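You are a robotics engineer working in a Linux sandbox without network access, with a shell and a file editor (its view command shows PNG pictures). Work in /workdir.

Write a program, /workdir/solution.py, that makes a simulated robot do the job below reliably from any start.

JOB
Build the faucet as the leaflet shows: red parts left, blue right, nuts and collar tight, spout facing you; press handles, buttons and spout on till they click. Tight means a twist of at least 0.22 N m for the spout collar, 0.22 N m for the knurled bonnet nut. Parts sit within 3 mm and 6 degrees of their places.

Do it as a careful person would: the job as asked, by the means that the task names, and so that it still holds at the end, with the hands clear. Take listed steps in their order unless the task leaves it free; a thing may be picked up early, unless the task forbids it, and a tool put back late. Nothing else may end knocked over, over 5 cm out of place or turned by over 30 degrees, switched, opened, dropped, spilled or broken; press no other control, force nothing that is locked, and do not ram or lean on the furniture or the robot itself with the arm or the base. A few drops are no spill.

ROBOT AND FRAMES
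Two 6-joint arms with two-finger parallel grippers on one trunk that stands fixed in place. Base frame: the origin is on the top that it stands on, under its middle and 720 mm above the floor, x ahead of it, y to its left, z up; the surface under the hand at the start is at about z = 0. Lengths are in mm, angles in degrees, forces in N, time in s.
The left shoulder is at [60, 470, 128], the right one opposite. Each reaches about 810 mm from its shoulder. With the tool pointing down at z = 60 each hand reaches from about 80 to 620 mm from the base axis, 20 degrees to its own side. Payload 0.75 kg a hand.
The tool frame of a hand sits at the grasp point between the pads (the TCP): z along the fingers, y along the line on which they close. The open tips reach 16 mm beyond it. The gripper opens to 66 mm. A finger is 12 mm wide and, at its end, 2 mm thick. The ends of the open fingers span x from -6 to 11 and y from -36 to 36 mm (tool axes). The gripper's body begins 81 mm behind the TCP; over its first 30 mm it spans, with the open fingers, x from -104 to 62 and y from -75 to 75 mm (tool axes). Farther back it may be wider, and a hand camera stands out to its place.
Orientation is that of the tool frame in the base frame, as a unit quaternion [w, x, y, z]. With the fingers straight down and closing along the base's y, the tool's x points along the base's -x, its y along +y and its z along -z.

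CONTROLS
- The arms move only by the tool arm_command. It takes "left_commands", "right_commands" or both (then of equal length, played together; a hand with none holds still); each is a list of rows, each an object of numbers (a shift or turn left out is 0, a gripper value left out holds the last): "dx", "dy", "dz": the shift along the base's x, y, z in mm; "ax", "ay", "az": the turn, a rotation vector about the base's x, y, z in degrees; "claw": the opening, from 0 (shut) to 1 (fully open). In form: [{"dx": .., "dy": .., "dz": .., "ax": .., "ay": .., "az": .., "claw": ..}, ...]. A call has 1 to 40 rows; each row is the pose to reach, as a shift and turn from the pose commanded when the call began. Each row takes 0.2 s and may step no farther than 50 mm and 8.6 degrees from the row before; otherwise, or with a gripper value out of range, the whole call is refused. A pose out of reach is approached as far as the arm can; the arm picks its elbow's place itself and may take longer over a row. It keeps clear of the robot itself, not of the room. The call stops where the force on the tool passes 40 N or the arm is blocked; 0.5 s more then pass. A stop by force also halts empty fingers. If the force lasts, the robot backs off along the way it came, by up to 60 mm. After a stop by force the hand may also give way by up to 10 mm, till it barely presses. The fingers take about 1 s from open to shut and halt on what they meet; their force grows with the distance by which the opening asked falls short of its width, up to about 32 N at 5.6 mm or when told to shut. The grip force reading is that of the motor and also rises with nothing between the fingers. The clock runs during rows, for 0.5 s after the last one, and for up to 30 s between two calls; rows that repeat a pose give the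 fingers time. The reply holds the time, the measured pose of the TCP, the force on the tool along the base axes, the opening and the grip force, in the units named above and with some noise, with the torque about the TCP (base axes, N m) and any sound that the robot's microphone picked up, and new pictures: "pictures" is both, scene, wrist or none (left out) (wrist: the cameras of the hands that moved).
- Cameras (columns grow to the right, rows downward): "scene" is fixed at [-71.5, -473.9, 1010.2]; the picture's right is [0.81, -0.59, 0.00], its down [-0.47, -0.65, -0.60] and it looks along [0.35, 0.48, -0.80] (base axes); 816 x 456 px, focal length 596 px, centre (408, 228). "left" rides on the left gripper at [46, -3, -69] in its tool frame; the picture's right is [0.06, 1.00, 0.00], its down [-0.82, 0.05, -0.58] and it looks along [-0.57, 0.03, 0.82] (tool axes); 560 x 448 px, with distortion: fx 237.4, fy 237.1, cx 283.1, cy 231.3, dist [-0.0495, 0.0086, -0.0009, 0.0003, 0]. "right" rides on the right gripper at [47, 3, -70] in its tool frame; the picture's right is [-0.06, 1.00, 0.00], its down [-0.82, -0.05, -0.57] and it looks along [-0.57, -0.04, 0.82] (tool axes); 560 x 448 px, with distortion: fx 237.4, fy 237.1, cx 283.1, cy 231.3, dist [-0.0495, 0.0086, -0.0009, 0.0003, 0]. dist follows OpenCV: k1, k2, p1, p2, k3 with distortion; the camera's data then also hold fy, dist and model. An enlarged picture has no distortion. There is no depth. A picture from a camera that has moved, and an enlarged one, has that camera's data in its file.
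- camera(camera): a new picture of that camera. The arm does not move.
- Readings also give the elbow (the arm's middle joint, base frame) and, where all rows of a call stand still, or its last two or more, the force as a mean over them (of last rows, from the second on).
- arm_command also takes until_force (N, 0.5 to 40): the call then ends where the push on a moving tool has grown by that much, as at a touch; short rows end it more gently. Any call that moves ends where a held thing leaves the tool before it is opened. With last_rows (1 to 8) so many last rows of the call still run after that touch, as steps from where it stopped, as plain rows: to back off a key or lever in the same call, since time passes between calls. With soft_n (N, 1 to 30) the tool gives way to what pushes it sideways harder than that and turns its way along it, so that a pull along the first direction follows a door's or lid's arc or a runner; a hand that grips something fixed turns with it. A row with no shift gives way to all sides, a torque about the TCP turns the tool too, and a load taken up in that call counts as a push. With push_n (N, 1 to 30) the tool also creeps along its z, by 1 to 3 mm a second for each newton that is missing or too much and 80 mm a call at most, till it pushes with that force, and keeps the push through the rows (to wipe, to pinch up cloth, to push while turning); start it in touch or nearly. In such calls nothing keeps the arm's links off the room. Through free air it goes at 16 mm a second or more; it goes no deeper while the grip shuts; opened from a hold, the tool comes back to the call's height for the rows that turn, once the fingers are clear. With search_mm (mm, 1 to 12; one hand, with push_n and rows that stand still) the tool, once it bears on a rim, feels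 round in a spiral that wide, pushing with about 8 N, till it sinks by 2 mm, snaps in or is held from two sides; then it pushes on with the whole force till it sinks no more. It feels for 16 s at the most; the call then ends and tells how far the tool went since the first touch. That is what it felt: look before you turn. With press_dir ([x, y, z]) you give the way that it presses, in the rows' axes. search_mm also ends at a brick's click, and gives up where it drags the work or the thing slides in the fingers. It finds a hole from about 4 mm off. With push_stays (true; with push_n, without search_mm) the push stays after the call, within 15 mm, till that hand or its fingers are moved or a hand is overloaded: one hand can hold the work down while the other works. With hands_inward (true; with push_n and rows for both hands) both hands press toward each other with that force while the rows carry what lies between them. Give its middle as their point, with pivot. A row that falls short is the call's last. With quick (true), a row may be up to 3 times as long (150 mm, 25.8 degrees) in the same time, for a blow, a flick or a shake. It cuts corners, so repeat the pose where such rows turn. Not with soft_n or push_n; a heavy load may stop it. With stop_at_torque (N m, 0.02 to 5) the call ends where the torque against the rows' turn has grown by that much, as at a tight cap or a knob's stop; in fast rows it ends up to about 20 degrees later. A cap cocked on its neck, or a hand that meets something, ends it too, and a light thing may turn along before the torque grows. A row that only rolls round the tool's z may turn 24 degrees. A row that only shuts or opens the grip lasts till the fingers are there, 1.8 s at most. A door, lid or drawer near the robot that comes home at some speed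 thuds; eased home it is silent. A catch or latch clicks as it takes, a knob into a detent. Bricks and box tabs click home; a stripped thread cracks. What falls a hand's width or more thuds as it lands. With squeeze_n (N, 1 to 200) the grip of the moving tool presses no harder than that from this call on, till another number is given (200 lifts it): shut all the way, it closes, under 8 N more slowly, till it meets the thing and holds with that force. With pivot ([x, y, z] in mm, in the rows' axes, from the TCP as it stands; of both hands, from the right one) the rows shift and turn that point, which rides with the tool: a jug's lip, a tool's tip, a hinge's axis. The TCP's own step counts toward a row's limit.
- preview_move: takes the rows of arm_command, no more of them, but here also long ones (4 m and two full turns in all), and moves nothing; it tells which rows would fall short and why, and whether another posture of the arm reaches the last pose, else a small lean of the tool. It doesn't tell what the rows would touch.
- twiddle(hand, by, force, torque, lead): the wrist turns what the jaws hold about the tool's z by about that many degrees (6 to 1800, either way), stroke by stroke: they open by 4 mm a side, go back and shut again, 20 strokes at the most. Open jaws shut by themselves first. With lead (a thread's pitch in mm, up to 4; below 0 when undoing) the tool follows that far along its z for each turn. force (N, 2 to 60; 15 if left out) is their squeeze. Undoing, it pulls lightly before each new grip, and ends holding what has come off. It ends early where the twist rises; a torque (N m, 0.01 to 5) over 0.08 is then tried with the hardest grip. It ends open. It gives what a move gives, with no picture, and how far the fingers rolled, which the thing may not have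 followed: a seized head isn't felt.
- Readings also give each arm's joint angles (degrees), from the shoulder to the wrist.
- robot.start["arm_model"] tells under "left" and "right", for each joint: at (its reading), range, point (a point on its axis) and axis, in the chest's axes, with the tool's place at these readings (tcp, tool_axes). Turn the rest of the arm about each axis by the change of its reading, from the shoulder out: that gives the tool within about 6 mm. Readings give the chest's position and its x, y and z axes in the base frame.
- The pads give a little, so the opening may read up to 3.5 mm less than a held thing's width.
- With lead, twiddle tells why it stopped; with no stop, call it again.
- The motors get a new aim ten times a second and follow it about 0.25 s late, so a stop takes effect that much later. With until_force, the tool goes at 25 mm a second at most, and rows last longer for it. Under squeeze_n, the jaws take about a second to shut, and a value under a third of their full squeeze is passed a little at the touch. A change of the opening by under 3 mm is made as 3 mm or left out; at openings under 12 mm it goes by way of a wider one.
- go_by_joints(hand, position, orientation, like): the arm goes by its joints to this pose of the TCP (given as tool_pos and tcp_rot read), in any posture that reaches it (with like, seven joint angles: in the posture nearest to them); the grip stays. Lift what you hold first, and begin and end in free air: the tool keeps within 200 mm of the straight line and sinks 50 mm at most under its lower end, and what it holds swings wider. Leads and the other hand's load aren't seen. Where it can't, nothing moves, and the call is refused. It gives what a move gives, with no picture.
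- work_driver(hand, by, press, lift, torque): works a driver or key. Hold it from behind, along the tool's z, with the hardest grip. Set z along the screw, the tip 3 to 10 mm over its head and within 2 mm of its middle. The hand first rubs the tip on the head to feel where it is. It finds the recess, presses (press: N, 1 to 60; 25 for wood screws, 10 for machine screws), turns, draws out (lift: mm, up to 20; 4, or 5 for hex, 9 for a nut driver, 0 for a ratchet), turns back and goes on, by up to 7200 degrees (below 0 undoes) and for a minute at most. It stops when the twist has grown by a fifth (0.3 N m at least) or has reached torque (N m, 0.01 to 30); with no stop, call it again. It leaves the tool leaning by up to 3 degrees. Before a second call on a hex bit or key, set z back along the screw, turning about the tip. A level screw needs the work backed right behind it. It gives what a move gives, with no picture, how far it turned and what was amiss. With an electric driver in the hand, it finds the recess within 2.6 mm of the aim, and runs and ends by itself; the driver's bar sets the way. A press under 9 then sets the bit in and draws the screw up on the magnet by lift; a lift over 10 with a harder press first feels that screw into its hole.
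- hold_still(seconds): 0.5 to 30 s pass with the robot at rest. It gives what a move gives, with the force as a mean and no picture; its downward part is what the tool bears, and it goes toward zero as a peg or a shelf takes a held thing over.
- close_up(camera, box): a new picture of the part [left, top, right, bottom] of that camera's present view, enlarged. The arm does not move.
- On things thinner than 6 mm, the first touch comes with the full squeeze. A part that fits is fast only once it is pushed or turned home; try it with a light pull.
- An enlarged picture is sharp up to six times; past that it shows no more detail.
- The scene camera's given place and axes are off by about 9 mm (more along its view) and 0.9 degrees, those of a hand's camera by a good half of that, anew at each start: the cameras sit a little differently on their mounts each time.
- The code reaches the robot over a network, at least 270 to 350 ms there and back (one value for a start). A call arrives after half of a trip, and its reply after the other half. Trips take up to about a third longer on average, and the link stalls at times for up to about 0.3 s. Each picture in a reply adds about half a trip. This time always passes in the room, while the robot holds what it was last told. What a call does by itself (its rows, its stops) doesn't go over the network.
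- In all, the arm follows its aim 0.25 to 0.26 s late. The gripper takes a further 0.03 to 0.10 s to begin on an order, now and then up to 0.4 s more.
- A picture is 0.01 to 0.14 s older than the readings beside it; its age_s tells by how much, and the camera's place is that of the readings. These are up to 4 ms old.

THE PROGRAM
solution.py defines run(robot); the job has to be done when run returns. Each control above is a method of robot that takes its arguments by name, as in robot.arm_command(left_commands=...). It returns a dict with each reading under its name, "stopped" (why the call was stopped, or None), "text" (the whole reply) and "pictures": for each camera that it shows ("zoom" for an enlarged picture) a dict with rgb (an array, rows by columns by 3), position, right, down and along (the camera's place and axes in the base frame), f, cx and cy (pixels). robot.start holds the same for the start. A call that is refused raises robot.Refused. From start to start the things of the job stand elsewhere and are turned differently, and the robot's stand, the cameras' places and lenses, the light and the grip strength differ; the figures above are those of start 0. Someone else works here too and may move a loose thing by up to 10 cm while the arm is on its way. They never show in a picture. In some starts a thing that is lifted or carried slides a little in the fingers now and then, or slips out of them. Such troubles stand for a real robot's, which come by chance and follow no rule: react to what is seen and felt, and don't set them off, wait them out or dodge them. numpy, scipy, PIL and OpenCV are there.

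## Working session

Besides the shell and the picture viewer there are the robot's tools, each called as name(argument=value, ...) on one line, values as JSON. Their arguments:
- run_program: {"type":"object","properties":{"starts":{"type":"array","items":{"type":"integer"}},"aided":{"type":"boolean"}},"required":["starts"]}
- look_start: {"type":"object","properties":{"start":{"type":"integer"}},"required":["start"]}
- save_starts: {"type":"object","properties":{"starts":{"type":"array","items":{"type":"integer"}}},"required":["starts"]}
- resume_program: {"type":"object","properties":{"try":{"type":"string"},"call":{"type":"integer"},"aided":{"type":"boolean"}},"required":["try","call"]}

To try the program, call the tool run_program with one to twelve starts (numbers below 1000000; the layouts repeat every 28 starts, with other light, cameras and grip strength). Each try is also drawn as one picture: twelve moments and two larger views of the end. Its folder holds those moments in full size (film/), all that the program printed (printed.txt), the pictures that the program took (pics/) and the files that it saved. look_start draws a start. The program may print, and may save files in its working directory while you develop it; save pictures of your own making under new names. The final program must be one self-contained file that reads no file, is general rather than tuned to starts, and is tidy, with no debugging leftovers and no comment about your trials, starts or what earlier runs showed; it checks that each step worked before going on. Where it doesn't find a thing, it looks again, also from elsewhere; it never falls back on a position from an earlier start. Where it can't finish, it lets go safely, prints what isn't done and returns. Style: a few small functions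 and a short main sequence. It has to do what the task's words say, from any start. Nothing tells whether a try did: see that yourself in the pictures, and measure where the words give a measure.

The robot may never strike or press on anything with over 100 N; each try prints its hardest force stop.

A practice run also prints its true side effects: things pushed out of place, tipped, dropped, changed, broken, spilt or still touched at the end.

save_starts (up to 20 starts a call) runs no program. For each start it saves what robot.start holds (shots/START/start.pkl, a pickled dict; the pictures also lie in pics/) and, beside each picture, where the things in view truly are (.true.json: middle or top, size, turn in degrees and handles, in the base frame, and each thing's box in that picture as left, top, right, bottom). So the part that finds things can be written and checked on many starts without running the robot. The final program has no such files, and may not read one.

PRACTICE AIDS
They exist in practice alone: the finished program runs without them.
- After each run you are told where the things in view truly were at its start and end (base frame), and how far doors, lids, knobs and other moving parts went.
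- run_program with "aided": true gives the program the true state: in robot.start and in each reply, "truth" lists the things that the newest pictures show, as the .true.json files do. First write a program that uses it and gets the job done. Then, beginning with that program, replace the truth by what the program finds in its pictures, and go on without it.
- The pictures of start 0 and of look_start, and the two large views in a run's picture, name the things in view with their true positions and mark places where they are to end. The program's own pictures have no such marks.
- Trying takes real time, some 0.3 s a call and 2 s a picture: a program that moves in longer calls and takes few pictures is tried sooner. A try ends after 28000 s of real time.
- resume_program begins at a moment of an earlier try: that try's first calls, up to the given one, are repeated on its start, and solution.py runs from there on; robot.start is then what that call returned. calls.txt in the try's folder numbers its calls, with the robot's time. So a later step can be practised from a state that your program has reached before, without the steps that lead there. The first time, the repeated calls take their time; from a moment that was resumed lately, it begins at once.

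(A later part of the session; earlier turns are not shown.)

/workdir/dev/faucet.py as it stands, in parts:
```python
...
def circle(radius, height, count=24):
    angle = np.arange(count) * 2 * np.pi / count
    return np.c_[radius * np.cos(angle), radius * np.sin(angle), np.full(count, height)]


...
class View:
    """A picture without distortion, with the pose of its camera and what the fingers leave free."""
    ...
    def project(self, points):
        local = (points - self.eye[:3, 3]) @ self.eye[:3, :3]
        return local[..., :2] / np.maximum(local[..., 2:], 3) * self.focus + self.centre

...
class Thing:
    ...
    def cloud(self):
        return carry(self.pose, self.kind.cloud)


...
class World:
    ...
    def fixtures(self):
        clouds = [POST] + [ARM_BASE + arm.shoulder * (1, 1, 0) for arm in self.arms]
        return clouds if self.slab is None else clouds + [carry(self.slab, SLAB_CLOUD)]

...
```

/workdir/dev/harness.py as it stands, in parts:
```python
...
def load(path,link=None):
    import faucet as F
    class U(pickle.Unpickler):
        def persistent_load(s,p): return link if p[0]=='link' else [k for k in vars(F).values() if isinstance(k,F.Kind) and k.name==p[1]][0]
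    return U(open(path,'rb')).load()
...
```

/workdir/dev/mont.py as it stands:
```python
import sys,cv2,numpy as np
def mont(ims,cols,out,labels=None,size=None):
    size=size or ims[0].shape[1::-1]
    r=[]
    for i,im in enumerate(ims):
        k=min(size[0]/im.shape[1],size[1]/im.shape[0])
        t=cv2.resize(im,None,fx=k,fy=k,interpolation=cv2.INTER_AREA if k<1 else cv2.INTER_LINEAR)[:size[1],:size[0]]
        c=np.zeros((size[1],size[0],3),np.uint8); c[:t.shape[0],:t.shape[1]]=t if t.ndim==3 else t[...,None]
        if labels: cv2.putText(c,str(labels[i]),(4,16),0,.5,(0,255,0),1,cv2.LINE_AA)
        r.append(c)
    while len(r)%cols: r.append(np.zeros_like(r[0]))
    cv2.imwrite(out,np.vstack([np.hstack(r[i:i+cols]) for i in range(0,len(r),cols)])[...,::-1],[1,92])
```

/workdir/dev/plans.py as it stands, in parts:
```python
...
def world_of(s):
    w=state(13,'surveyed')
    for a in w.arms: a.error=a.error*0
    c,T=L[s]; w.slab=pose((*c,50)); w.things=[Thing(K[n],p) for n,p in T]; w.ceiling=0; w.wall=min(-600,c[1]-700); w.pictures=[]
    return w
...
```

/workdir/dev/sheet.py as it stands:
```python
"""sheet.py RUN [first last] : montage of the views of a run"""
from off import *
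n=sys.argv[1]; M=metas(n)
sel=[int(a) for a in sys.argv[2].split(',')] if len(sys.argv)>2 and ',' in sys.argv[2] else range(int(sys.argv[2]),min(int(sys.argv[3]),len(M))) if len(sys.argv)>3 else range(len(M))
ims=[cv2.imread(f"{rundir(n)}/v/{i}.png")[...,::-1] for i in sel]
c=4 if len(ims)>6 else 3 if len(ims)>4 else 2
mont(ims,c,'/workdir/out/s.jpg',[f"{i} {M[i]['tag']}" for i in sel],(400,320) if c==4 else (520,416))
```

View /workdir/out/s.jpg

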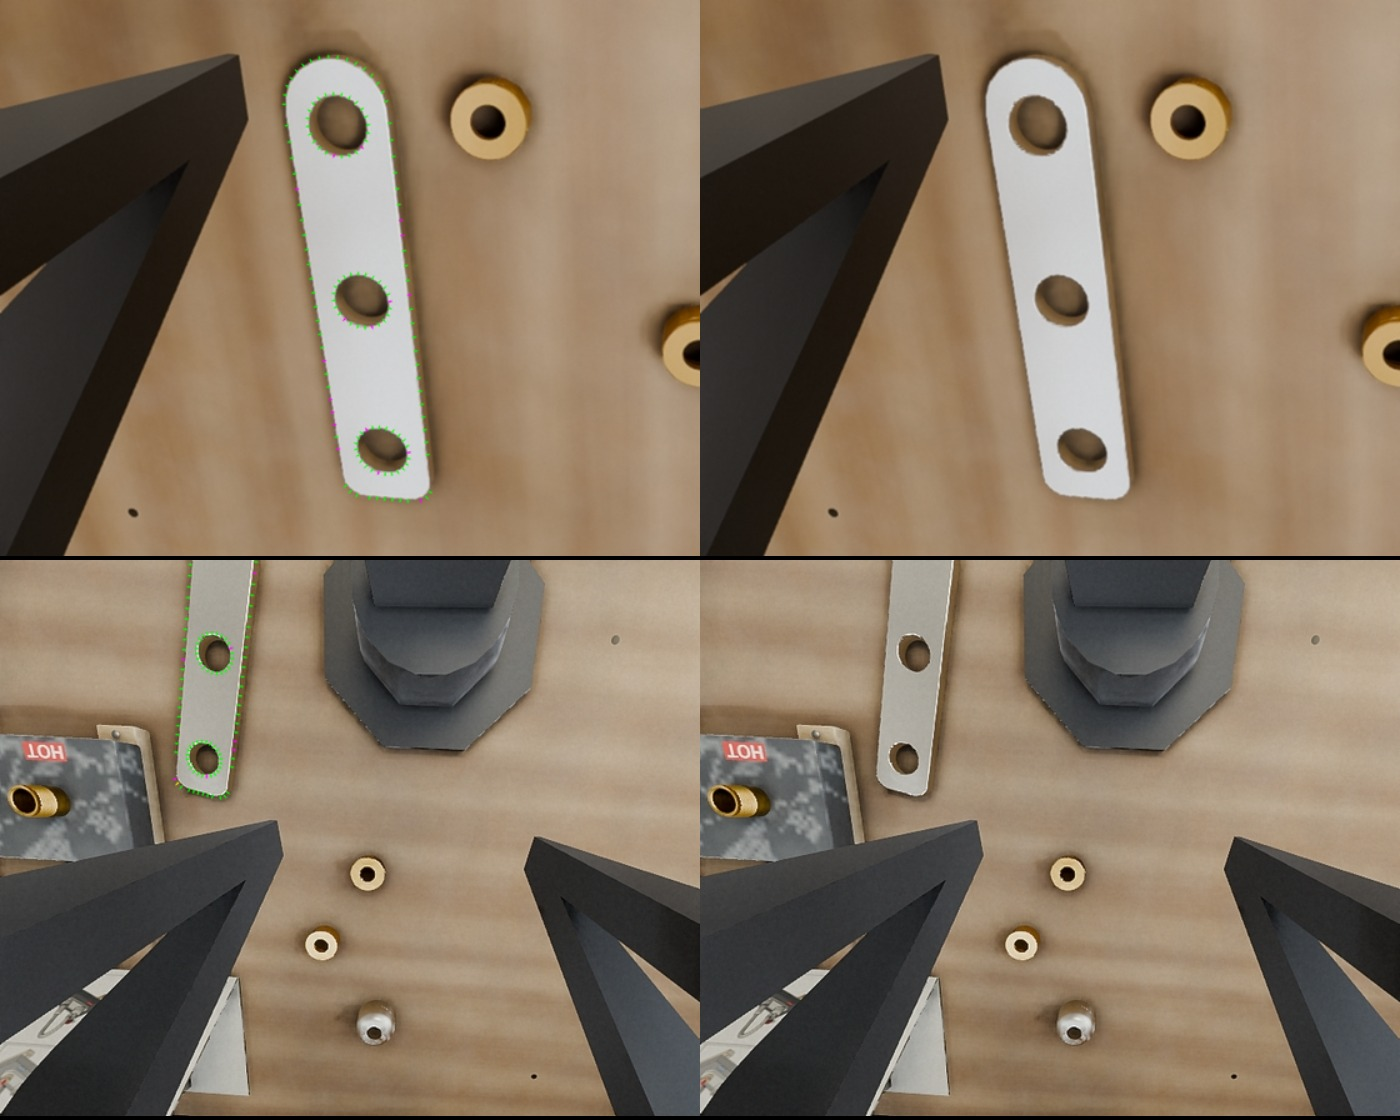

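```bash
cd /workdir; ls runs/022_start0 runs/025_start0; for r in 015 016 018; do echo == $r; cut -c1-230 runs/${r}_start0/dbg.txt | tail -n 45; done
```

```text
runs/022_start0:
calls.txt
dbg.txt
film
film.png
log.pkl
pics
printed.txt
solution.py
state_button.pkl
state_button_on.pkl
state_handle.pkl
state_handle_on.pkl
v
views.pkl

runs/025_start0:
calls.txt
dbg.txt
film
film.png
log.pkl
pics
printed.txt
solution.py
state_spout.pkl
state_spout_over.pkl
v
views.pkl
== 015
[77 0s] [ -0.12   0.23  -0.29   1.79   1.8   -0.9   -0.    -0.1    0.15   0.02   0.05   0.     5.24   3.66 -12.    -0.28  -0.3   -0.07   0.09  -1.1    0.58] [281.75  62.17  50.  ]
[77 0s] [(np.float64(7.098588370769804), 'left', 180, 0), (np.float64(8.182166292502163), 'left', 0, 0), (inf, 'right', 0, 0)]
[79 233s]    fit v 0 plate_edges share 0.83 87 at [331.36 314.25   0.75] moved [ 0.59  0.5   0.51 -0.03  0.19 -0.13]
[90 249s] picked open 55.2 gf 31.8 F [-3.4  1.   4.5] M [-0.19 -0.32 -0.02] [ 1.84  0.89  1.76 -0.49  0.4   0.3 ]
[92 250s]    fit v 1 plate_edges share 0.68 67 at [326.56 316.57  20.32] moved [-0.32 -0.11  0.54 -1.08  0.23 -0.06]
[92 250s] hold open 55.2 gf 31.4 F [ 1.2 -0.5 -7.6] M [-0.15 -0.19  0.08] [ 1.45  0.29  1.98 -0.23 -0.91  0.23]
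[94 256s]    fit v 2 plate_edges share 0.58 57 at [284.93  61.63 122.21] moved [-0.05  0.06  0.27 -0.23  0.67 -0.07]
[94 256s] hold open 55.2 gf 32.2 F [-6.6 11.7 -3.9] M [-0.24 -0.16  0.02] [ 1.11  0.29  2.23 -0.5  -1.17  0.09]
[103 268s] over [-0.17 -1.12 44.23 -0.15 -0.05 89.92] open 55.2 gf 31.8 F [-1.4  3.3 -2.6] M [0.19 0.08 0.05]
[103 268s] SNAP plate_over
[104 283s]   STOP arm_command stopped in row 3 (left hand): it sank and bears again, or is held from two sides; the commanded pose is now the measured one
[104 283s] feel [-0.45  0.06 -0.75 -2.07  0.55 89.89] open 55.2 gf 31.4 F [-1.8  3.4 -2.5] M [-0.24 -0.11  0.02] ['stopped in row 3 (left hand): it sank and bears again, or is held from two sides; the commanded pose is now the mea
[106 285s] opened [-0.45  0.16 -0.65 -2.07  0.55 89.89]
[109 289s] [('faucet deck plate', [284.0, 60.0, 56.0], -90.0, 0, [50.0, 62.0])]
[109 289s] SNAP plate
[109 289s] [(np.float64(2.5160110494754404), 'left', 0, 270), (np.float64(2.526402983951315), 'left', 330, 300), (np.float64(2.5506191149995656), 'left', 30, 240)]
[112 297s]    fit v 6 collar_edges share 0.74 71 at [440.4  411.11   2.  ] moved [-0.   -0.17  0.52  0.   -0.01  0.  ]
[123 313s] picked open 40.5 gf 31.1 F [ 2.8 -1.   6.4] M [ 0.25  0.23 -0.05] [ 0.64  1.07 -1.48 -0.33  0.16 -0.03]
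[125 315s]    fit v 7 collar_edges share 0.65 53 at [433.78 411.81  17.52] moved [ 0.18  0.06 -0.34  0.    0.43 -0.  ]
[125 315s] hold open 40.3 gf 31.4 F [ 1.1  0.5 -7.4] M [-0.12 -0.26  0.08] [ 0.46  0.4  -0.64 -0.52 -0.22 -0.03]
[127 320s]    fit v 8 collar_edges share 0.56 45 at [286.95  63.37 127.48] moved [-0.1   0.14  0.35 -0.06  0.27 -0.02]
[127 320s] hold open 40.3 gf 31.3 F [-6.9 11.6 -3.1] M [-0.21 -0.16  0.02] [-0.25  0.41 -0.59 -0.54 -2.55 -0.01]
[132 327s] over [ -0.37   0.1   43.94   0.19   0.34 -89.97] open 40.3 gf 31.2 F [ 1.3 -2.   2.5] M [ 0.28  0.02 -0.03]
[133 330s]   STOP arm_command stopped in row 3 (left hand): it sank and bears again, or is held from two sides; the commanded pose is now the measured one
[133 330s] feel [  0.3   -1.18  32.56  -0.04  -0.41 -89.9 ] open 39.9 gf 30.5 F [-0.4  1.6 -1.1] M [-0.19 -0.12  0.02] ['stopped in row 3 (left hand): it sank and bears again, or is held from two sides; the commanded pose is now t
[134 330s] [('spout collar', [285.0, 58.0, 95.0], 108.0, 10, [77.0, 113.0])]
[135 332s] SNAP collar_on
[136 341s] twiddle [-61.72  24.67  78.73  -1.    76.9   28.37] [-61.73  24.67  78.77  -0.9   77.06 118.17] [-0.45 -0.45 32.39] open 61.1 gf 0.0 F [-3.5  6.4 -2.4] M [-0.21 -0.12  0.03] ['fingers rolled: 90.0\nstrokes: 2']
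[137 341s] [('spout collar', [285.0, 60.0, 80.0], 20.0, 0, [67.0, 94.0])]
[138 390s] twiddle [-61.73  24.67  78.77  -0.9   77.06 118.17] [-61.63  24.49  79.17  -0.9   76.64  85.17] [ 0.43  0.11 31.76] open 61.1 gf 0.0 F [-0.3  1.3 -1. ] M [-0.17 -0.09 -0.03] ['fingers rolled: 360.0\nstrokes: 5']
[139 390s] [('spout collar', [285.0, 60.0, 79.0], 20.0, 0, [65.0, 93.0])]
[140 465s] twiddle [-61.63  24.49  79.17  -0.9   76.64  85.17] [-62.24  25.16  81.19   0.2   74.05 160.96] [-1.3   1.04 16.22] open 65.9 gf 0.0 F [ 3.3 -7.4  1. ] M [0.13 0.18 0.04] ['fingers rolled: 512.0\nstrokes: 5']
[141 465s] [('spout collar', [285.0, 60.0, 77.0], -127.0, 0, [63.0, 90.0])]
[141 465s] real 83.57702374458313
== 016
[144 520s]   STOP twiddle the twist at the wrist rose to the torque asked for
[144 520s] twiddle [-62.23  25.04  81.39   0.2   73.88 160.97] [-62.8   25.35  81.     0.6   74.15  98.9 ] [-3.34 -1.1  15.66] open 65.5 gf 0.1 F [-2.2  4.2 -1.5] M [-0.22 -0.1  -0.02] ['fingers rolled: 230.0\nstrokes: 4\nstopped:
[145 520s] [('spout collar', [285.0, 60.0, 76.0], 4.0, 0, [62.0, 89.0])]
[146 535s]   STOP twiddle the twist at the wrist rose to the torque asked for
[146 535s] twiddle [-62.8   25.35  81.     0.6   74.15  98.9 ] [-62.71  25.34  80.88   0.6   74.48 108.69] [-3.05 -0.2  16.38] open 61.7 gf 0.1 F [-2.4  5.4 -1.3] M [-0.21 -0.11 -0.02] ['fingers rolled: 10.0\nstrokes: 2\nstopped: 
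[147 535s] [('spout collar', [285.0, 60.0, 76.0], 4.0, 0, [62.0, 89.0])]
[148 560s]   STOP twiddle the twist at the wrist rose to the torque asked for
[148 560s] twiddle [-62.71  25.34  80.88   0.6   74.48 108.69] [-62.49  25.42  80.69   0.8   74.49 102.62] [-0.33  0.17 16.69] open 63.0 gf 0.2 F [ 0.  -0.1 -1.2] M [-0.16 -0.05  0.  ] ['fingers rolled: 39.0\nstrokes: 2\nstopped: 
[149 560s] [('spout collar', [285.0, 60.0, 76.0], 4.0, 0, [62.0, 89.0])]
[153 566s] SNAP collar
[153 566s] real 33.490113258361816
== 018
[181 623s] set down [-0.9   1.61  0.    0.    0.    0.4 ] [('red valve cartridge', [123.0, 80.0, 33.0], -37.0, 0, [0.0, 66.0]), ('blue valve cartridge', [179.0, 49.0, 33.0], -166.0, 0, [0.0, 66.0])]
[181 623s] PLAN red cartridge left True cost 0.3 lean 0 [281.03 162.17  52.  ] 0.4s
[186 636s]    fit v 3 <lambda> share 0.79 52 at [118.99  81.4    0.74] moved [ 0.01  0.09  0.09  0.01 -0.02 -0.  ]
[189 641s]    settle 3 [ 0.34 -0.14 -0.95  0.15 -0.2   0.14]
[194 647s]    fit v 4 <lambda> share 0.48 23 at [116.79  87.3   17.63] moved [-0.08  0.24  0.64 -0.02 -0.01 -0.  ]
[194 647s]    held fit [ 0.11 -1.24  0.05  0.05 -0.31  0.  ]
[194 647s] picked open 10.5 gf 32.0 F [ 0.3 -1.1 -6.3] M [-0.24  0.04  0.04] [-1.29  1.84 -2.07 -0.59  0.19  0.02]
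[196 651s]    fit v 5 <lambda> share 0.79 38 at [278.59 154.12 114.36] moved [ 0.05 -0.02  0.18 -0.01 -0.03  0.  ]
[196 651s]    held fit [ 0.15 -1.33 -0.61  0.17 -0.46  0.  ]
[199 656s]    settle 3 [ 0.17  0.92  3.85 -0.43 -0.57  0.45]
[199 656s] over [  0.73 100.48  34.84  -0.1   -0.74 -59.55] [-1.29  1.84 -2.07 -0.59  0.19  0.02] open 10.5 gf 32.2 F [ 3.7 -3.5  3. ] M [ 0.23  0.05 -0.01]
[200 676s] feel 8 [  2.54  98.77   1.4   -0.35  -1.1  -59.66] open 10.5 gf 31.9 F [ 4.7 -2.3 10.7] M [0.33 0.15 0.05] ['the left tool went since the first touch: [0.8, -0.7, -1.2]']
[201 676s] [('red valve cartridge', [285.0, 159.0, 85.0], -31.0, 2, [52.0, 118.0]), ('blue valve cartridge', [179.0, 49.0, 33.0], -166.0, 0, [0.0, 66.0])]
[205 681s] [('red valve cartridge', [285.0, 160.0, 85.0], -31.0, 0, [52.0, 118.0]), ('blue valve cartridge', [179.0, 49.0, 33.0], -166.0, 0, [0.0, 66.0])]
[206 681s] PLAN blue cartridge right True cost 0.4 lean 0 [282.48 -37.83  52.  ] 0.4s
[209 690s]    fit v 8 <lambda> share 0.61 40 at [175.29  50.11   0.47] moved [-0.12 -0.21  0.14 -0.06  0.04  0.  ]
[212 696s]    settle 3 [ 0.76  0.14  0.24 -0.25  0.01 -0.13]
[217 702s]    fit v 9 <lambda> share 0.67 36 at [174.83  45.51  17.52] moved [-0.02  0.04  0.09  0.01 -0.03  0.  ]
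[217 702s]    held fit [-0.47 -0.27 -0.86 -0.31 -0.41 -0.  ]
[217 702s] picked open 10.5 gf 32.2 F [-1.  -4.7 -4.5] M [ 0.27  0.02 -0.04] [ 1.5   0.36 -0.35  0.09  0.24 -0.06]
[219 706s]    fit v 10 <lambda> share 0.76 41 at [283.25 -31.56 107.73] moved [-0.01 -0.05  0.14  0.01 -0.05 -0.  ]
[219 706s]    held fit [-0.43 -0.26 -0.61 -0.31 -0.23  0.  ]
[222 711s]    settle 3 [ 0.5   0.38  7.29  0.97 -0.56 -0.04]
[222 711s] over [  1.1  -98.62  38.21   0.58  -1.02  59.96] [ 1.5   0.36 -0.35  0.09  0.24 -0.06] open 10.5 gf 32.3 F [2.4 5.4 3.8] M [-0.21  0.22 -0.03]
[223 731s] feel 8 [  0.05 -99.27   0.03   1.25  -3.32  59.41] open 10.5 gf 32.1 F [11.7 16.1 11. ] M [-0.11 -0.13  0.07] ['the right tool went since the first touch: [-2.6, -2.2, -1.5]']
[224 731s] [('red valve cartridge', [285.0, 160.0, 85.0], -31.0, 0, [52.0, 118.0]), ('blue valve cartridge', [284.0, -41.0, 85.0], -153.0, 4, [52.0, 119.0])]
[228 736s] [('red valve cartridge', [285.0, 160.0, 85.0], -31.0, 0, [52.0, 118.0]), ('blue valve cartridge', [285.0, -39.0, 85.0], -155.0, 0, [52.0, 118.0])]
[229 736s] SNAP carts
[229 736s] PLAN nut left True cost 3.9 lean 0 [281.03 162.17  62.  ] 0.6s
[233 746s]    fit v 13 nut_edges share 0.86 79 at [403.37 574.5    0.92] moved [-0.17 -0.03  0.09 -0.02 -0.06  0.  ]
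[236 751s]    settle 3 [ 1.01 -0.26  0.43 -0.29  0.25 -0.21]
[241 757s]    fit v 14 nut_edges share 0.75 52 at [397.28 572.91  18.91] moved [-0.21 -0.02  0.46  0.03 -0.05  0.  ]
[241 757s]    held fit [-0.05  0.3   0.2   0.28 -0.41 -0.  ]
[241 757s] picked open 36.3 gf 31.8 F [ 0.1  0.3 -7.9] M [ 0.16 -0.24 -0.02] [-0.31 -0.48 -0.96  0.28  0.08  0.13]
[243 762s]    fit v 15 nut_edges share 0.57 39 at [286.35 166.74 150.51] moved [ 0.02  0.44  0.55 -0.02  0.    0.  ]
[243 762s]    held fit [-0.22  0.33  0.46  0.22  0.21  0.  ]
[246 768s]    settle 3 [-0.42 -0.69 -0.64 -0.19  0.11  0.23]
[246 768s] over [ -0.46  99.24  71.36  -0.23  -0.06 -89.77] [-0.31 -0.48 -0.96  0.28  0.08  0.13] open 36.3 gf 32.0 F [0.3 0.9 2.3] M [ 0.01 -0.02 -0.01]
[247 774s]   STOP arm_command stopped in row 3 (left hand): it sank and bears again, or is held from two sides; the commanded pose is now the measured one
[247 774s] feel 8 [  0.06  99.39  19.23   0.42   0.71 -89.77] open 35.9 gf 29.9 F [-0.1  0.7  1.5] M [-0.06 -0.08 -0.06] ['the left tool went since the first touch: [0.8, 0.7, -8.6]', 'stopped in row 3 (left hand): it sank and bea
[248 774s] [('knurled bonnet nut', [285.0, 159.0, 78.0], 43.0, 5, [67.0, 90.0]), ('knurled bonnet nut', [295.0, 464.0, 10.0], -134.0, 0, [0.0, 19.0])]
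[250 793s] feel 8 [  0.14 100.6   15.75  -1.25  -0.95 -91.86] open 35.7 gf 30.1 F [-10.8   0.5  11.1] M [-0.22 -0.11 -0.06] ['the left tool went since the first touch: [0.0, 1.1, -2.4]']
[251 793s] [('knurled bonnet nut', [285.0, 160.0, 77.0], 43.0, 0, [68.0, 87.0]), ('knurled bonnet nut', [295.0, 464.0, 10.0], -134.0, 0, [0.0, 19.0])]
[252 793s] SNAP nut_on
[252 793s] real 101.29287767410278
```

```bash
cd /workdir; for r in 019 022 025; do echo == $r; cut -c1-210 runs/${r}_start0/dbg.txt | grep -v "fit v" | tail -n 42; done; sed -n '/^def main/,$p' runs/022_start0/solution.py
```

```text
== 019
[271 989s]    settle 9 [ 3.14  0.03  4.8  -0.09 -1.27 -0.1 ]
[276 995s]    held fit [0.07 1.35 0.45 0.15 0.28 0.03]
[276 995s] picked open 37.2 gf 32.0 F [ 0.5 -0.1 -7.3] M [ 0.06 -0.27 -0.04] [-0.62 -1.25 -0.44  0.04 -0.22  0.24]
[279 1002s]    held fit [-0.1   1.38  0.49 -0.05  0.39 -0.01]
[282 1007s]    settle 3 [-0.13  1.25  0.3  -0.2  -0.04  0.02]
[282 1007s] over [ -0.1  -98.83  72.3   -0.21   0.04  45.02] [-0.62 -1.25 -0.44  0.04 -0.22  0.24] open 37.2 gf 32.1 F [ 11.1 -20.6   3.8] M [ 0.28  0.   -0.08]
[283 1009s] push 4 1.5s [ -0.96 -98.63  66.43   0.04   0.04  44.82] open 37.2 gf 31.9 F [ 11.3 -18.8   2.7] M [ 0.17  0.16 -0.04] [10.13, -19.06, 2.77] []
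[284 1026s]   STOP arm_command stopped in row 3 (left hand): it sank and bears again, or is held from two sides; the commanded pose is now the measured one
[284 1026s] feel 8 [   0.77 -101.89   17.66   -3.64   -0.09   44.56] open 37.4 gf 31.5 F [-3.6  6.3 -4.3] M [-0.16  0.01  0.03] ['the left tool went since the first touch: [1.4, -1.7, -11.5]', 'stopped in row 3
[285 1026s] [('knurled bonnet nut', [285.0, 160.0, 73.0], 12.0, 0, [63.0, 82.0]), ('knurled bonnet nut', [285.0, -40.0, 77.0], -73.0, 0, [68.0, 87.0])]
[286 1089s] twiddle [ -61.84   37.43   61.64  -14.19   72.32 -103.25] [-63.86  39.53  58.1  -11.89  74.25 175.13] [ -11.51 -109.17   14.83] open 65.7 gf 0.1 F [-5.6  8.4  1.7] M [-0.16 -0.12  0.03] ['fingers ro
[287 1089s] [('knurled bonnet nut', [285.0, 160.0, 73.0], 12.0, 0, [63.0, 82.0]), ('knurled bonnet nut', [285.0, -40.0, 77.0], 50.0, 0, [68.0, 87.0])]
[288 1119s]   STOP twiddle the arm has no room for the strokes
[288 1119s] twiddle [-63.86  39.53  58.1  -11.89  74.25 175.13] [-62.55  40.25  55.08 -11.11  76.98 175.45] [   3.39 -104.91   23.3 ] open 34.9 gf 15.0 F [-1.   3.1 -0.4] M [-0.16 -0.02  0.06] ['fingers rolled:
[289 1119s] [('knurled bonnet nut', [285.0, 160.0, 73.0], 12.0, 0, [63.0, 82.0]), ('knurled bonnet nut', [285.0, -40.0, 78.0], 32.0, 4, [67.0, 89.0])]
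[292 1123s] SNAP nuts
[292 1123s] PLAN dome left True cost 2.2 lean 0 [281.03 162.17  62.  ] 0.3s
[299 1138s]    settle 3 [ 0.26 -0.52  0.52 -0.16  0.07 -0.02]
[304 1144s]    held fit [ 0.5   0.05 -0.42 -0.04  0.28 -0.  ]
[304 1144s] picked open 48.1 gf 31.8 F [-0.1  0.1 -7.8] M [-0.21  0.07  0.04] [ 0.6   0.08 -0.79  0.09 -0.2   0.18]
[306 1149s]    held fit [ 0.66  0.12 -0.35 -0.28  0.66 -0.  ]
[309 1155s]    settle 3 [-0.37 -0.37 -2.04 -0.03 -0.01 -0.08]
[309 1155s] over [ -0.37  99.62  69.96  -0.01  -0.03 -90.08] [ 0.6   0.08 -0.79  0.09 -0.2   0.18] open 48.1 gf 32.0 F [-1.4  2.1  0.5] M [-0.02 -0.14 -0.04]
[310 1156s] push 4 1.5s [ -0.89  99.59  65.    -0.06   0.31 -89.95] open 48.1 gf 31.8 F [ 1.3 -1.3  3.4] M [ 0.27  0.12 -0.04] [-0.1, 0.75, 2.48] []
[311 1166s]   STOP arm_command stopped in row 3 (left hand): it sank and bears again, or is held from two sides; the commanded pose is now the measured one
[311 1166s] feel 8 [  0.86  99.25  16.2   -0.37   0.35 -90.23] open 48.1 gf 32.1 F [-0.8 -0.2  3.4] M [ 0.   -0.15 -0.04] ['the left tool went since the first touch: [2.1, 0.1, -16.9]', 'stopped in row 3 (left 
[312 1166s] [('handle dome', [286.0, 159.0, 83.0], -121.0, 5, [64.0, 101.0]), ('handle dome', [42.0, 336.0, 16.0], 7.0, 0, [0.0, 32.0])]
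[313 1167s] push 6 1.9s [  0.9   98.88  16.07  -0.4    0.13 -90.23] open 48.1 gf 31.7 F [-0.9  1.2 16.3] M [ 0.48  0.16 -0.01] [-0.91, 0.71, 9.84] []
[316 1171s] [('handle dome', [285.0, 159.0, 82.0], -120.0, 7, [62.0, 102.0]), ('handle dome', [42.0, 336.0, 16.0], 7.0, 0, [0.0, 32.0])]
[317 1171s] PLAN dome left True cost 6.3 lean 12 [282.48 -37.83  62.  ] 0.8s
[326 1187s]    settle 6 [-0.04 -1.03  1.53 -0.56  0.13 -0.07]
[331 1194s]    held fit [ 6.73  0.55  4.19 -0.07 -0.52 -0.02]
[331 1194s] picked open 46.6 gf 29.7 F [ -2.1  -6.2 -10.6] M [-0.37  0.05  0.03] [-0.09 -0.25 -1.04  0.07 -0.11  0.09]
[334 1202s]    held fit [-1.36  3.14  0.51  0.31  0.14  0.07]
[340 1211s]    settle 6 [-0.05 -0.23 -0.36 -0.07 -0.16  0.08]
[340 1211s] over [   0.02 -100.26   71.64   -0.17   -0.09   75.07] [-0.09 -0.25 -1.04  0.07 -0.11  0.09] open 46.6 gf 28.8 F [  9.2 -17.    2.9] M [ 0.3   0.02 -0.01]
[341 1212s] push 4 1.5s [ -1.14 -99.51  60.75   0.03   0.01  74.98] open 46.6 gf 28.2 F [ 10.8 -18.1   0.6] M [ 0.27  0.02 -0.02] [9.21, -17.54, 1.75] []
[342 1212s] [('handle dome', [285.0, 159.0, 82.0], -120.0, 7, [62.0, 102.0]), ('handle dome', [284.0, -40.0, 123.0], 179.0, 27, [95.0, 152.0])]
[343 1214s] push 6 2.0s [ -1.41 -99.47  53.16  -0.11   0.06  74.82] open 46.6 gf 28.9 F [  8.7 -16.5   1.7] M [ 0.24  0.07 -0.02] [8.97, -17.22, 1.4] []
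[346 1218s] [('handle dome', [285.0, 159.0, 82.0], -120.0, 7, [62.0, 102.0]), ('handle dome', [285.0, -40.0, 82.0], -180.0, 10, [60.0, 104.0])]
[347 1218s] SNAP domes
[347 1218s] real 131.58045101165771
== 022
[389 1313s] push 30 4.4s [  0.99  99.17  47.6   -1.68  -4.39 -89.93] open 26.2 gf 32.6 F [-8.  10.3 32. ] M [ 0.86  0.19 -0.03] [-6.45, 8.71, 32.62] []
[390 1313s] [('cross handle', [514.0, -337.0, 17.0], -85.0, 0, [0.0, 34.0]), ('cross handle', [285.0, 160.0, 113.0], 89.0, 0, [96.0, 130.0])]
[392 1318s]       slide [-1.    2.83 40.89] miss [  0.21  -0.32 -16.76   1.06   0.58  -0.17]
[393 1318s] [('cross handle', [514.0, -337.0, 17.0], -85.0, 0, [0.0, 34.0]), ('cross handle', [285.0, 160.0, 113.0], 89.0, 0, [96.0, 130.0])]
[394 1318s] SNAP handle
[394 1318s] PLAN red button right False cost 9.9 lean 0 [140.  20.   0.] 5.4s
[400 1339s]    settle 3 [ 0.51  0.76  1.26 -0.03  0.03  0.22]
[401 1341s]       slide [-0.46 -0.77 -7.26] miss [ 0.29 -0.3  -0.43 -0.14  0.2   0.03]
[402 1342s]       slide [-0.24  0.29 -4.57] miss [ 0.3  -1.04 -0.11 -0.08 -0.25 -0.15]
[404 1345s]       slide [ 0.  0. 30.] miss [ 0.12  0.14  0.99  0.23 -0.45 -0.19]
[405 1345s]    held fit [ 3.32  0.8  -4.12 -0.03 -0.1   0.  ]
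[405 1345s] picked open 19.3 gf 31.6 F [ 0.6 -0.3 -7.2] M [ 0.11 -0.22  0.07] [-0.99 -0.64 -0.39 -0.22 -0.25 -0.15]
[408 1354s]    held fit [ 3.35  0.98 -4.16 -0.32 -0.28 -0.  ]
[411 1360s]    settle 3 [ 0.87  0.22  4.65  0.29 -0.08  0.19]
[414 1366s]       slide [-0.12 -0.09 36.  ] miss [ 0.75 -0.08 -4.63 -0.49  0.08 -0.02]
[415 1366s] set down [0.9  0.32 0.   0.   0.   0.19] [('red index button', [143.0, 19.0, 9.0], 168.0, 0, [0.0, 19.0]), ('blue index button', [451.0, -247.0, 9.0], -62.0, 0, [0.0, 19.0])]
[415 1366s] PLAN red button left True cost 2.0 lean 0 [281.03 162.17 117.  ] 0.4s
[421 1384s]    settle 3 [ 1.1  -0.42  0.25 -0.01  0.04  0.2 ]
[422 1385s]       slide [-1.14  0.42 -6.25] miss [-0.28  0.76  0.47  0.08  0.05  0.21]
[423 1386s]       slide [ 0.25 -0.77 -5.47] miss [-0.81  0.05 -0.86 -0.21 -0.01 -0.08]
[425 1390s]       slide [ 0.  0. 30.] miss [ 0.15 -1.76 -2.7   0.4   0.1   0.14]
[426 1390s]    held fit [ 3.03 -0.14 -2.62  0.59 -0.07 -0.  ]
[426 1390s] picked open 19.3 gf 32.2 F [ 0.2 -0.7 -6.2] M [-0.24 -0.02  0.  ] [-1.76  0.31 -2.07 -0.22 -0.08 -0.59]
[428 1394s]    held fit [ 3.21 -0.15 -2.91  0.11  0.19 -0.  ]
[431 1399s]    settle 3 [ 0.63 -0.8   1.34 -0.33 -0.51 -0.15]
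[431 1399s] over [  0.85  99.05  83.32  -0.12  -0.61 -45.15] [-1.76  0.31 -2.07 -0.22 -0.08 -0.59] open 19.3 gf 31.8 F [ 1.4 -0.2  3.9] M [ 0.24  0.07 -0.09]
[432 1401s]       slide [-0.63  0.8  -9.02] miss [ 0.06 -0.11  1.11 -0.32 -0.02 -0.05]
[432 1401s]   lower 16.32075678417433 7.320756784174328 8.427879174154082 open 19.3 gf 31.9 F [ 2.2 -1.2  8.5] M [ 0.33  0.09 -0.05]
[433 1403s]       slide [-0.06  0.11 -9.01] miss [ 0.36 -0.12  7.6  -0.44 -0.35  0.1 ]
[433 1403s]   lower 8.427879174154082 -0.5721208258459178 7.007944440515303 open 19.3 gf 32.1 F [-1.8  3.6 18.8] M [ 0.26  0.19 -0.06]
[434 1403s] [('red index button', [285.0, 160.0, 132.0], 153.0, 0, [123.0, 141.0]), ('blue index button', [451.0, -247.0, 9.0], -62.0, 0, [0.0, 19.0])]
[435 1403s] SNAP button_on
[436 1421s] feel 10 [  1.04  99.54  72.74   0.11  -1.   -45.35] open 19.3 gf 31.9 F [-4.6  8.6 11.5] M [-0.05 -0.27 -0.01] ['the left tool went since the first touch: [0.0, -0.1, -0.8]']
[437 1421s] [('red index button', [285.0, 160.0, 132.0], 147.0, 0, [123.0, 141.0]), ('blue index button', [451.0, -247.0, 9.0], -62.0, 0, [0.0, 19.0])]
[438 1425s] push 15 4.3s [  1.19  99.32  72.24  -0.01  -0.8  -44.5 ] open 19.3 gf 31.7 F [-2.2  7.2 15.8] M [ 0.   -0.04 -0.01] [-2.27, 6.47, 18.48] []
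[439 1425s] [('red index button', [285.0, 160.0, 132.0], 147.0, 0, [123.0, 141.0]), ('blue index button', [451.0, -247.0, 9.0], -62.0, 0, [0.0, 19.0])]
[440 1430s] push 22 4.4s [  1.55  99.    71.3   -0.17  -1.06 -44.4 ] open 19.3 gf 32.0 F [-0.5  2.8 26.1] M [ 0.44  0.3  -0.04] [-0.25, 4.0, 25.63] []
[441 1430s] [('red index button', [285.0, 160.0, 132.0], 147.0, 0, [123.0, 141.0]), ('blue index button', [451.0, -247.0, 9.0], -62.0, 0, [0.0, 19.0])]
[443 1434s]       slide [-0.47  0.45 35.99] miss [ -4.01  -1.69 -10.4    0.87   0.86  -0.45]
[444 1434s] [('red index button', [285.0, 160.0, 132.0], 147.0, 0, [123.0, 141.0]), ('blue index button', [451.0, -247.0, 9.0], -62.0, 0, [0.0, 19.0])]
[445 1434s] SNAP button
[445 1434s] real 89.65071630477905
== 025
[445 0s] PLAN spout [ 349.04 -276.95   10.  ] right True cost 17.0 lean 36 [281.75  62.17  61.  ] 2.1s
[452 1454s]    settle 3 [-0.35  0.2   0.99 -0.36  0.06 -0.19]
[454 1457s]       slide [-22.29   7.41 -34.16] miss [ 0.33 -1.65  0.72 -0.08 -0.01  0.08] F [12.   2.5  0. ] {}
[455 1459s]       slide [-3.06  2.54 -4.81] miss [-0.09  1.01  0.62  0.27 -0.44  0.31] F [11.7  3.8  0.2] {}
[457 1463s]       slide [ 0.  0. 45.] miss [ 1.46  1.13 -3.54 -0.12  0.4  -0.05] F [ 1.7  0.2 -8.2] {}
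[458 1463s]    load spout change [-1.25 -0.91  1.78 -0.85 -0.31 -0.64] vs nominal [-0.93  1.15  2.15 -1.07 -0.59 -0.08] open 17.2 gf 31.9 F [ 1.7  0.2 -8.2] M [ 0.04 -0.34 -0.05]
[459 1463s] [('gooseneck spout', [320.0, -326.0, 163.0], -31.0, 1, [54.0, 272.0])]
[461 1472s]       slide [ 0.05 -3.6  15.13] miss [ 2.9  -0.98  0.39 -0.27 -0.12 -0.52] F [11.3 16.3  3.5] {}
[462 1472s]    load spout change [ 0.36  0.18 -1.54 -2.64  0.74 -3.37] vs nominal [-0.56  1.33  0.6  -3.73  0.18 -3.42] open 17.2 gf 32.0 F [11.3 16.3  3.5] M [-0.25 -0.06  0.09]
[471 1486s]    settle 9 [-1.05  0.5   1.99 -0.   -0.38 -0.08]
[472 1486s] [ -0.21   0.49  45.99  -0.59   0.01 179.91] [('gooseneck spout', [230.0, 64.0, 206.0], -95.0, 1, [97.0, 316.0])]
[473 1486s]    load spout change [-0.02 -0.28  1.15 -1.26 -0.33 -1.87] vs nominal [-0.59  1.05  1.76 -4.98 -0.13 -5.31] open 17.0 gf 31.7 F [3.7 8.4 3.2] M [-0.25 -0.03  0.12]
[473 1486s] SNAP spout_over
[474 1489s]       slide [ 0.82 -0.56 -6.98] miss [ 1.25 -0.34  4.24  0.48 -0.25  0.05] F [10.2 15.8  1.7] {}
[475 1509s]    press 8 {'search_mm': 4} 20s went [ -1.11  -6.21 -33.81   3.37  -0.27   0.16] open 17.2 gf 31.6 F [-2.  -1.7  9.4] M [-0.18  0.29  0.11] {'the right tool went since the first touch': [1.4, -5.7, 
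[476 1509s] True [   1.28    2.01    9.04    0.86    6.04 -179.69] [('gooseneck spout', [231.0, 56.0, 173.0], -93.0, 4, [64.0, 283.0])]
[477 1514s]    press 12 {} 4s went [-0.53  1.2   0.02  0.28 -0.28 -0.15] open 17.2 gf 32.0 F [ 0.   2.8 13.4] M [-0.27  0.17  0.15] {}
[478 1514s] [   1.41    3.83    9.13    1.31    6.48 -179.82] [('gooseneck spout', [231.0, 58.0, 173.0], -94.0, 4, [64.0, 283.0])]
[479 1518s]    press 20 {} 4s went [ 0.51  5.08 -1.71  2.28  0.02 -1.13] open 17.4 gf 31.9 F [ 3.5 10.6 22.9] M [-0.21  0.36  0.19] {'heard': 'snap'}
[480 1518s] [  2.25  13.9    8.02  -1.36  -9.99 178.63] [('gooseneck spout', [232.0, 64.0, 173.0], -94.0, 0, [64.0, 281.0])]
[481 1520s] soft [  2.36  13.76   8.01  -1.37  -9.96 178.58] open 17.4 gf 32.1 F [ 3.6 10.  21.8] M [-0.22  0.34  0.16]
[482 1522s]    press 1 {} 2s went [ 0.17 -0.08  0.   -1.29  0.2   0.39] open 17.2 gf 31.6 F [ 0.7 11.8  3.3] M [ 0.49  0.19 -0.17] {}
[484 1528s]       slide [  3.84 -45.82  52.78] miss [  7.9   -8.87 -23.88  -0.42   0.44  -0.04] F [ 8.1 10.6  0.2] {}
[485 1528s] [('gooseneck spout', [232.0, 64.0, 173.0], -94.0, 0, [64.0, 281.0])]
[486 1528s] SNAP spout
[486 1528s] real 50.2615065574646
def main(R):
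    w,_=H.restore(19,'domes',R); R.n=364
    t=[t for t in w.things if t.kind is HANDLE and t.pose[0,3]<300][0]
    arm,hold,seat=bring(w,t,w.slab@pose((0,100,44)),24)
    lower(w,arm,hold,seat); dbg(stub.show(R,'cross')); look(w,arm,seat,40)
    H.snapshot(w,'handle_on',(arm.side,hold,seat))
    feel(w,arm,hold,10,3); dbg(stub.show(R,'cross'))
    for n in (15,22,30):
        push(w,arm,hold,n,15); dbg(stub.show(R,'cross'))
    let_go(arm,t); t.pose=seat; t.fitted=True; dbg(stub.show(R,'cross')); look(w,arm,seat,40)
    H.snapshot(w,'handle')
    t=first(w,RED_BUTTON)
    arm,hold,seat=bring(w,t,w.slab@pose((0,100,67)),11)
    lower(w,arm,hold,seat); dbg(stub.show(R,'button')); look(w,arm,seat,20)
    H.snapshot(w,'button_on',(arm.side,hold,seat))
    feel(w,arm,hold,10,3); dbg(stub.show(R,'button'))
    for n in (15,22):
        push(w,arm,hold,n,15); dbg(stub.show(R,'button'))
    let_go(arm,t); t.pose=seat; t.fitted=True; dbg(stub.show(R,'button')); look(w,arm,seat,20)
    H.snapshot(w,'button')
```

```bash
cd /workdir; cat > /tmp/t.py <<'E'
from plans import *
ims=[]
for s in range(28):
    w=world_of(s); im=np.full((330,620,3),255,np.uint8)
    def put(P,c):
        for p in P: cv2.circle(im,(int(300-p[1]*0.38),int(300-p[0]*0.38)),1,c,-1)
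    for c in w.fixtures(): put(c,(120,120,120))
    for t in w.things: put(t.cloud(),{'red':(255,0,0),'blue':(0,0,255),'brass':(200,160,0),'pale':(230,200,150),'grey':(0,150,0),'':(200,0,200)}[t.kind.colour] if t.kind is not LEAFLET else (220,220,220))
    ims.append(im)
mont([ims[i] for i in (1,3,4,5,9,10,11,15,19,20,22,25)],3,'out/s.jpg',[str(i) for i in (1,3,4,5,9,10,11,15,19,20,22,25)],(620,330))
E
dev/py /tmp/t.py
```

```text
(no output)
```

View /workdir/out/s.jpg

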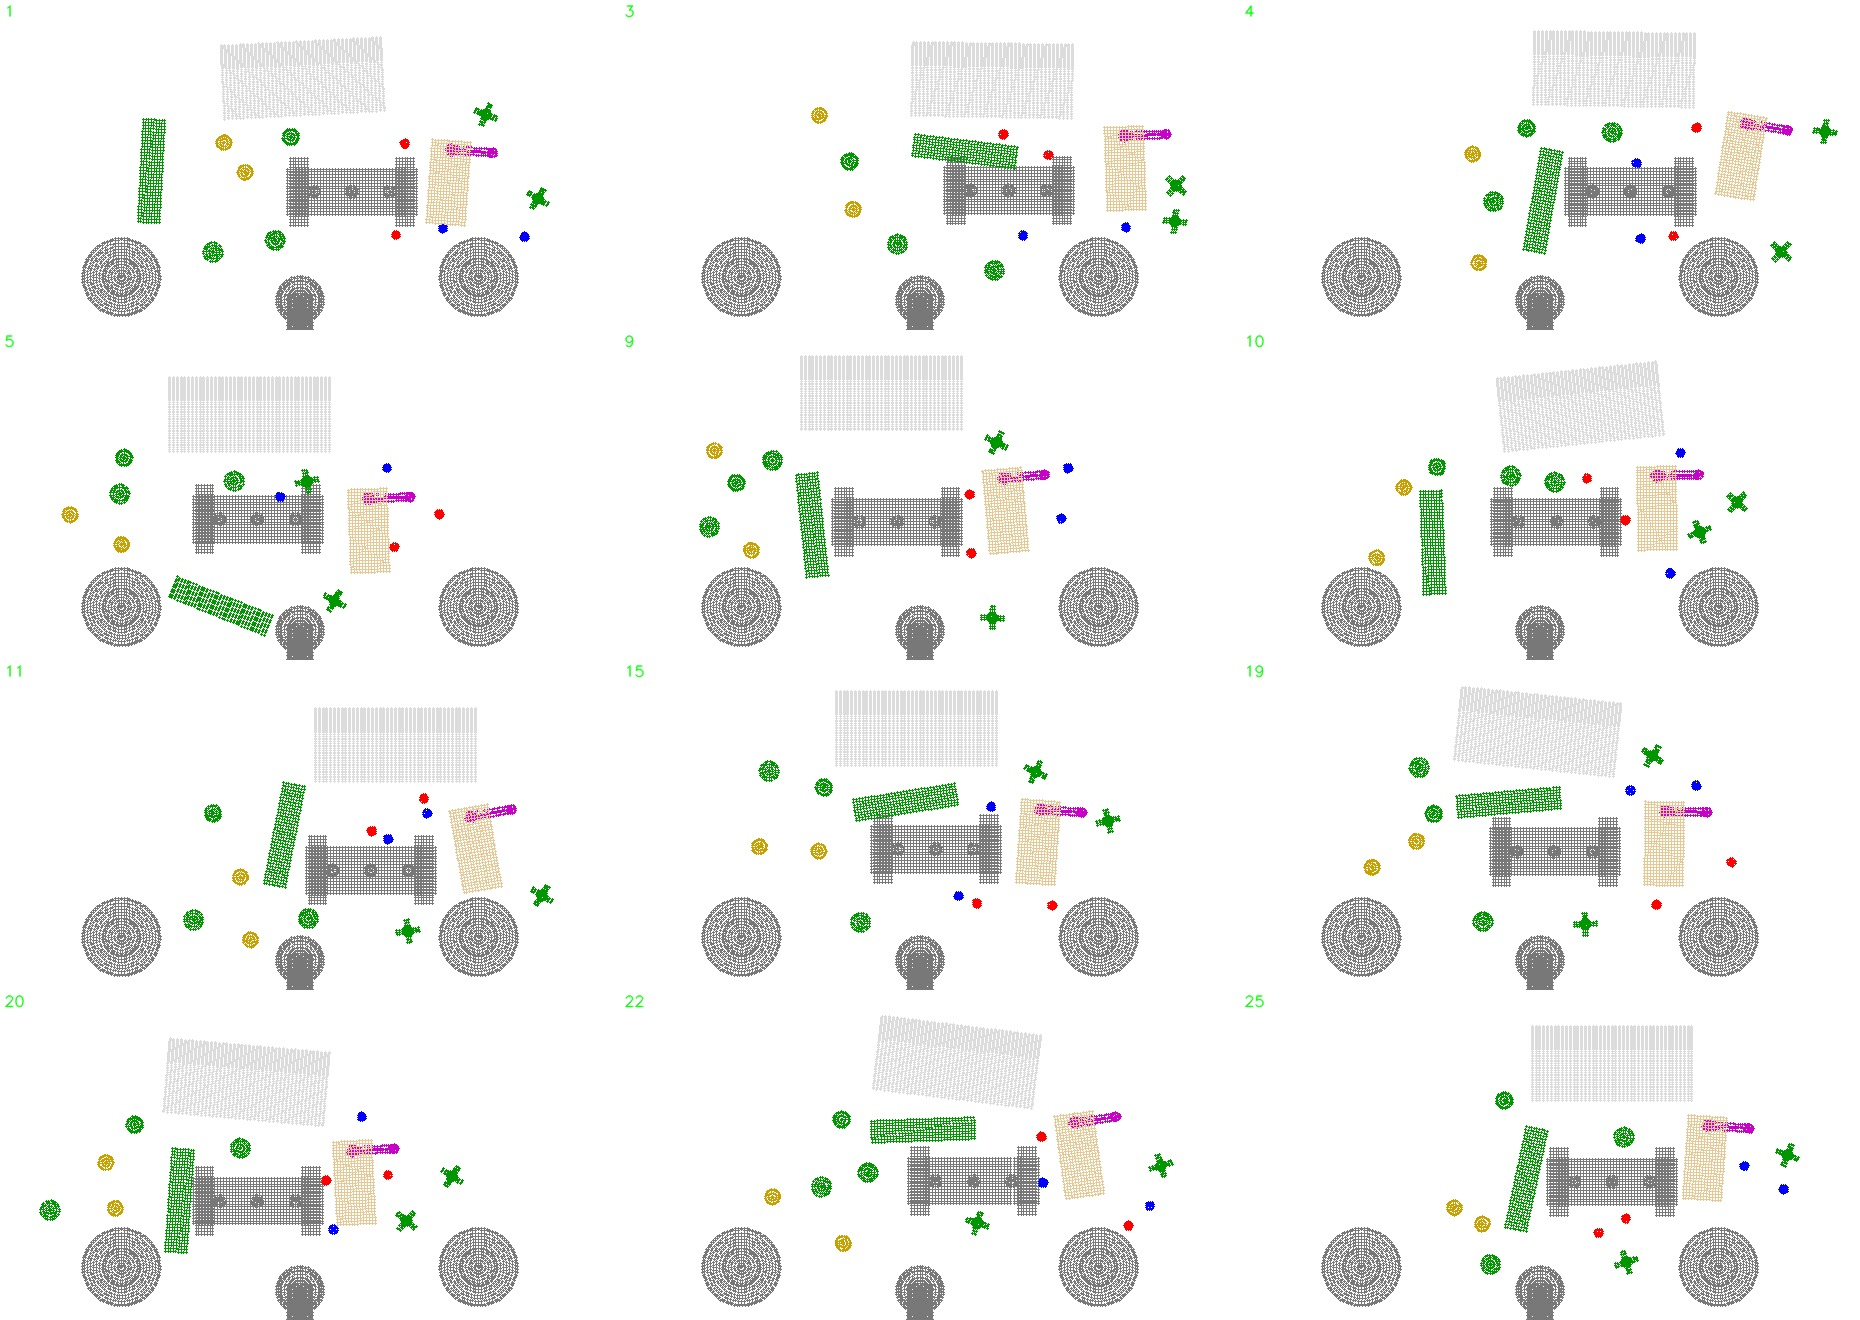

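```bash
cd /workdir; cat > /tmp/t.py <<'E'
from off import *
import json
L=pickle.load(open('out/layouts.pkl','rb'))
ims=[];names=[]
for s in (3,5,10,22,20,12):
    d=pickle.load(open(f'shots/{s}/start.pkl','rb')); p=d['pictures']['scene']
    E=np.eye(4); E[:3,:3]=np.c_[p['right'],p['down'],p['along']]; E[:3,3]=p['position']
    v=View(p,E); u=v.project(np.array([[*L[s][0],30]]))[0].astype(int)
    im=np.pad(p['rgb'],((200,200),(200,200),(0,0)))[u[1]+200-110:u[1]+200+130,u[0]+200-140:u[0]+200+160]
    ims.append(cv2.resize(im,None,fx=2,fy=2,interpolation=cv2.INTER_CUBIC)); names.append(str(s))
mont(ims,3,'out/s.jpg',names,(600,480))
E
dev/py /tmp/t.py; cp out/s.jpg out/a.jpg; dev/py dev/sheet.py 26:3 0 8
```

```text
(no output)
```

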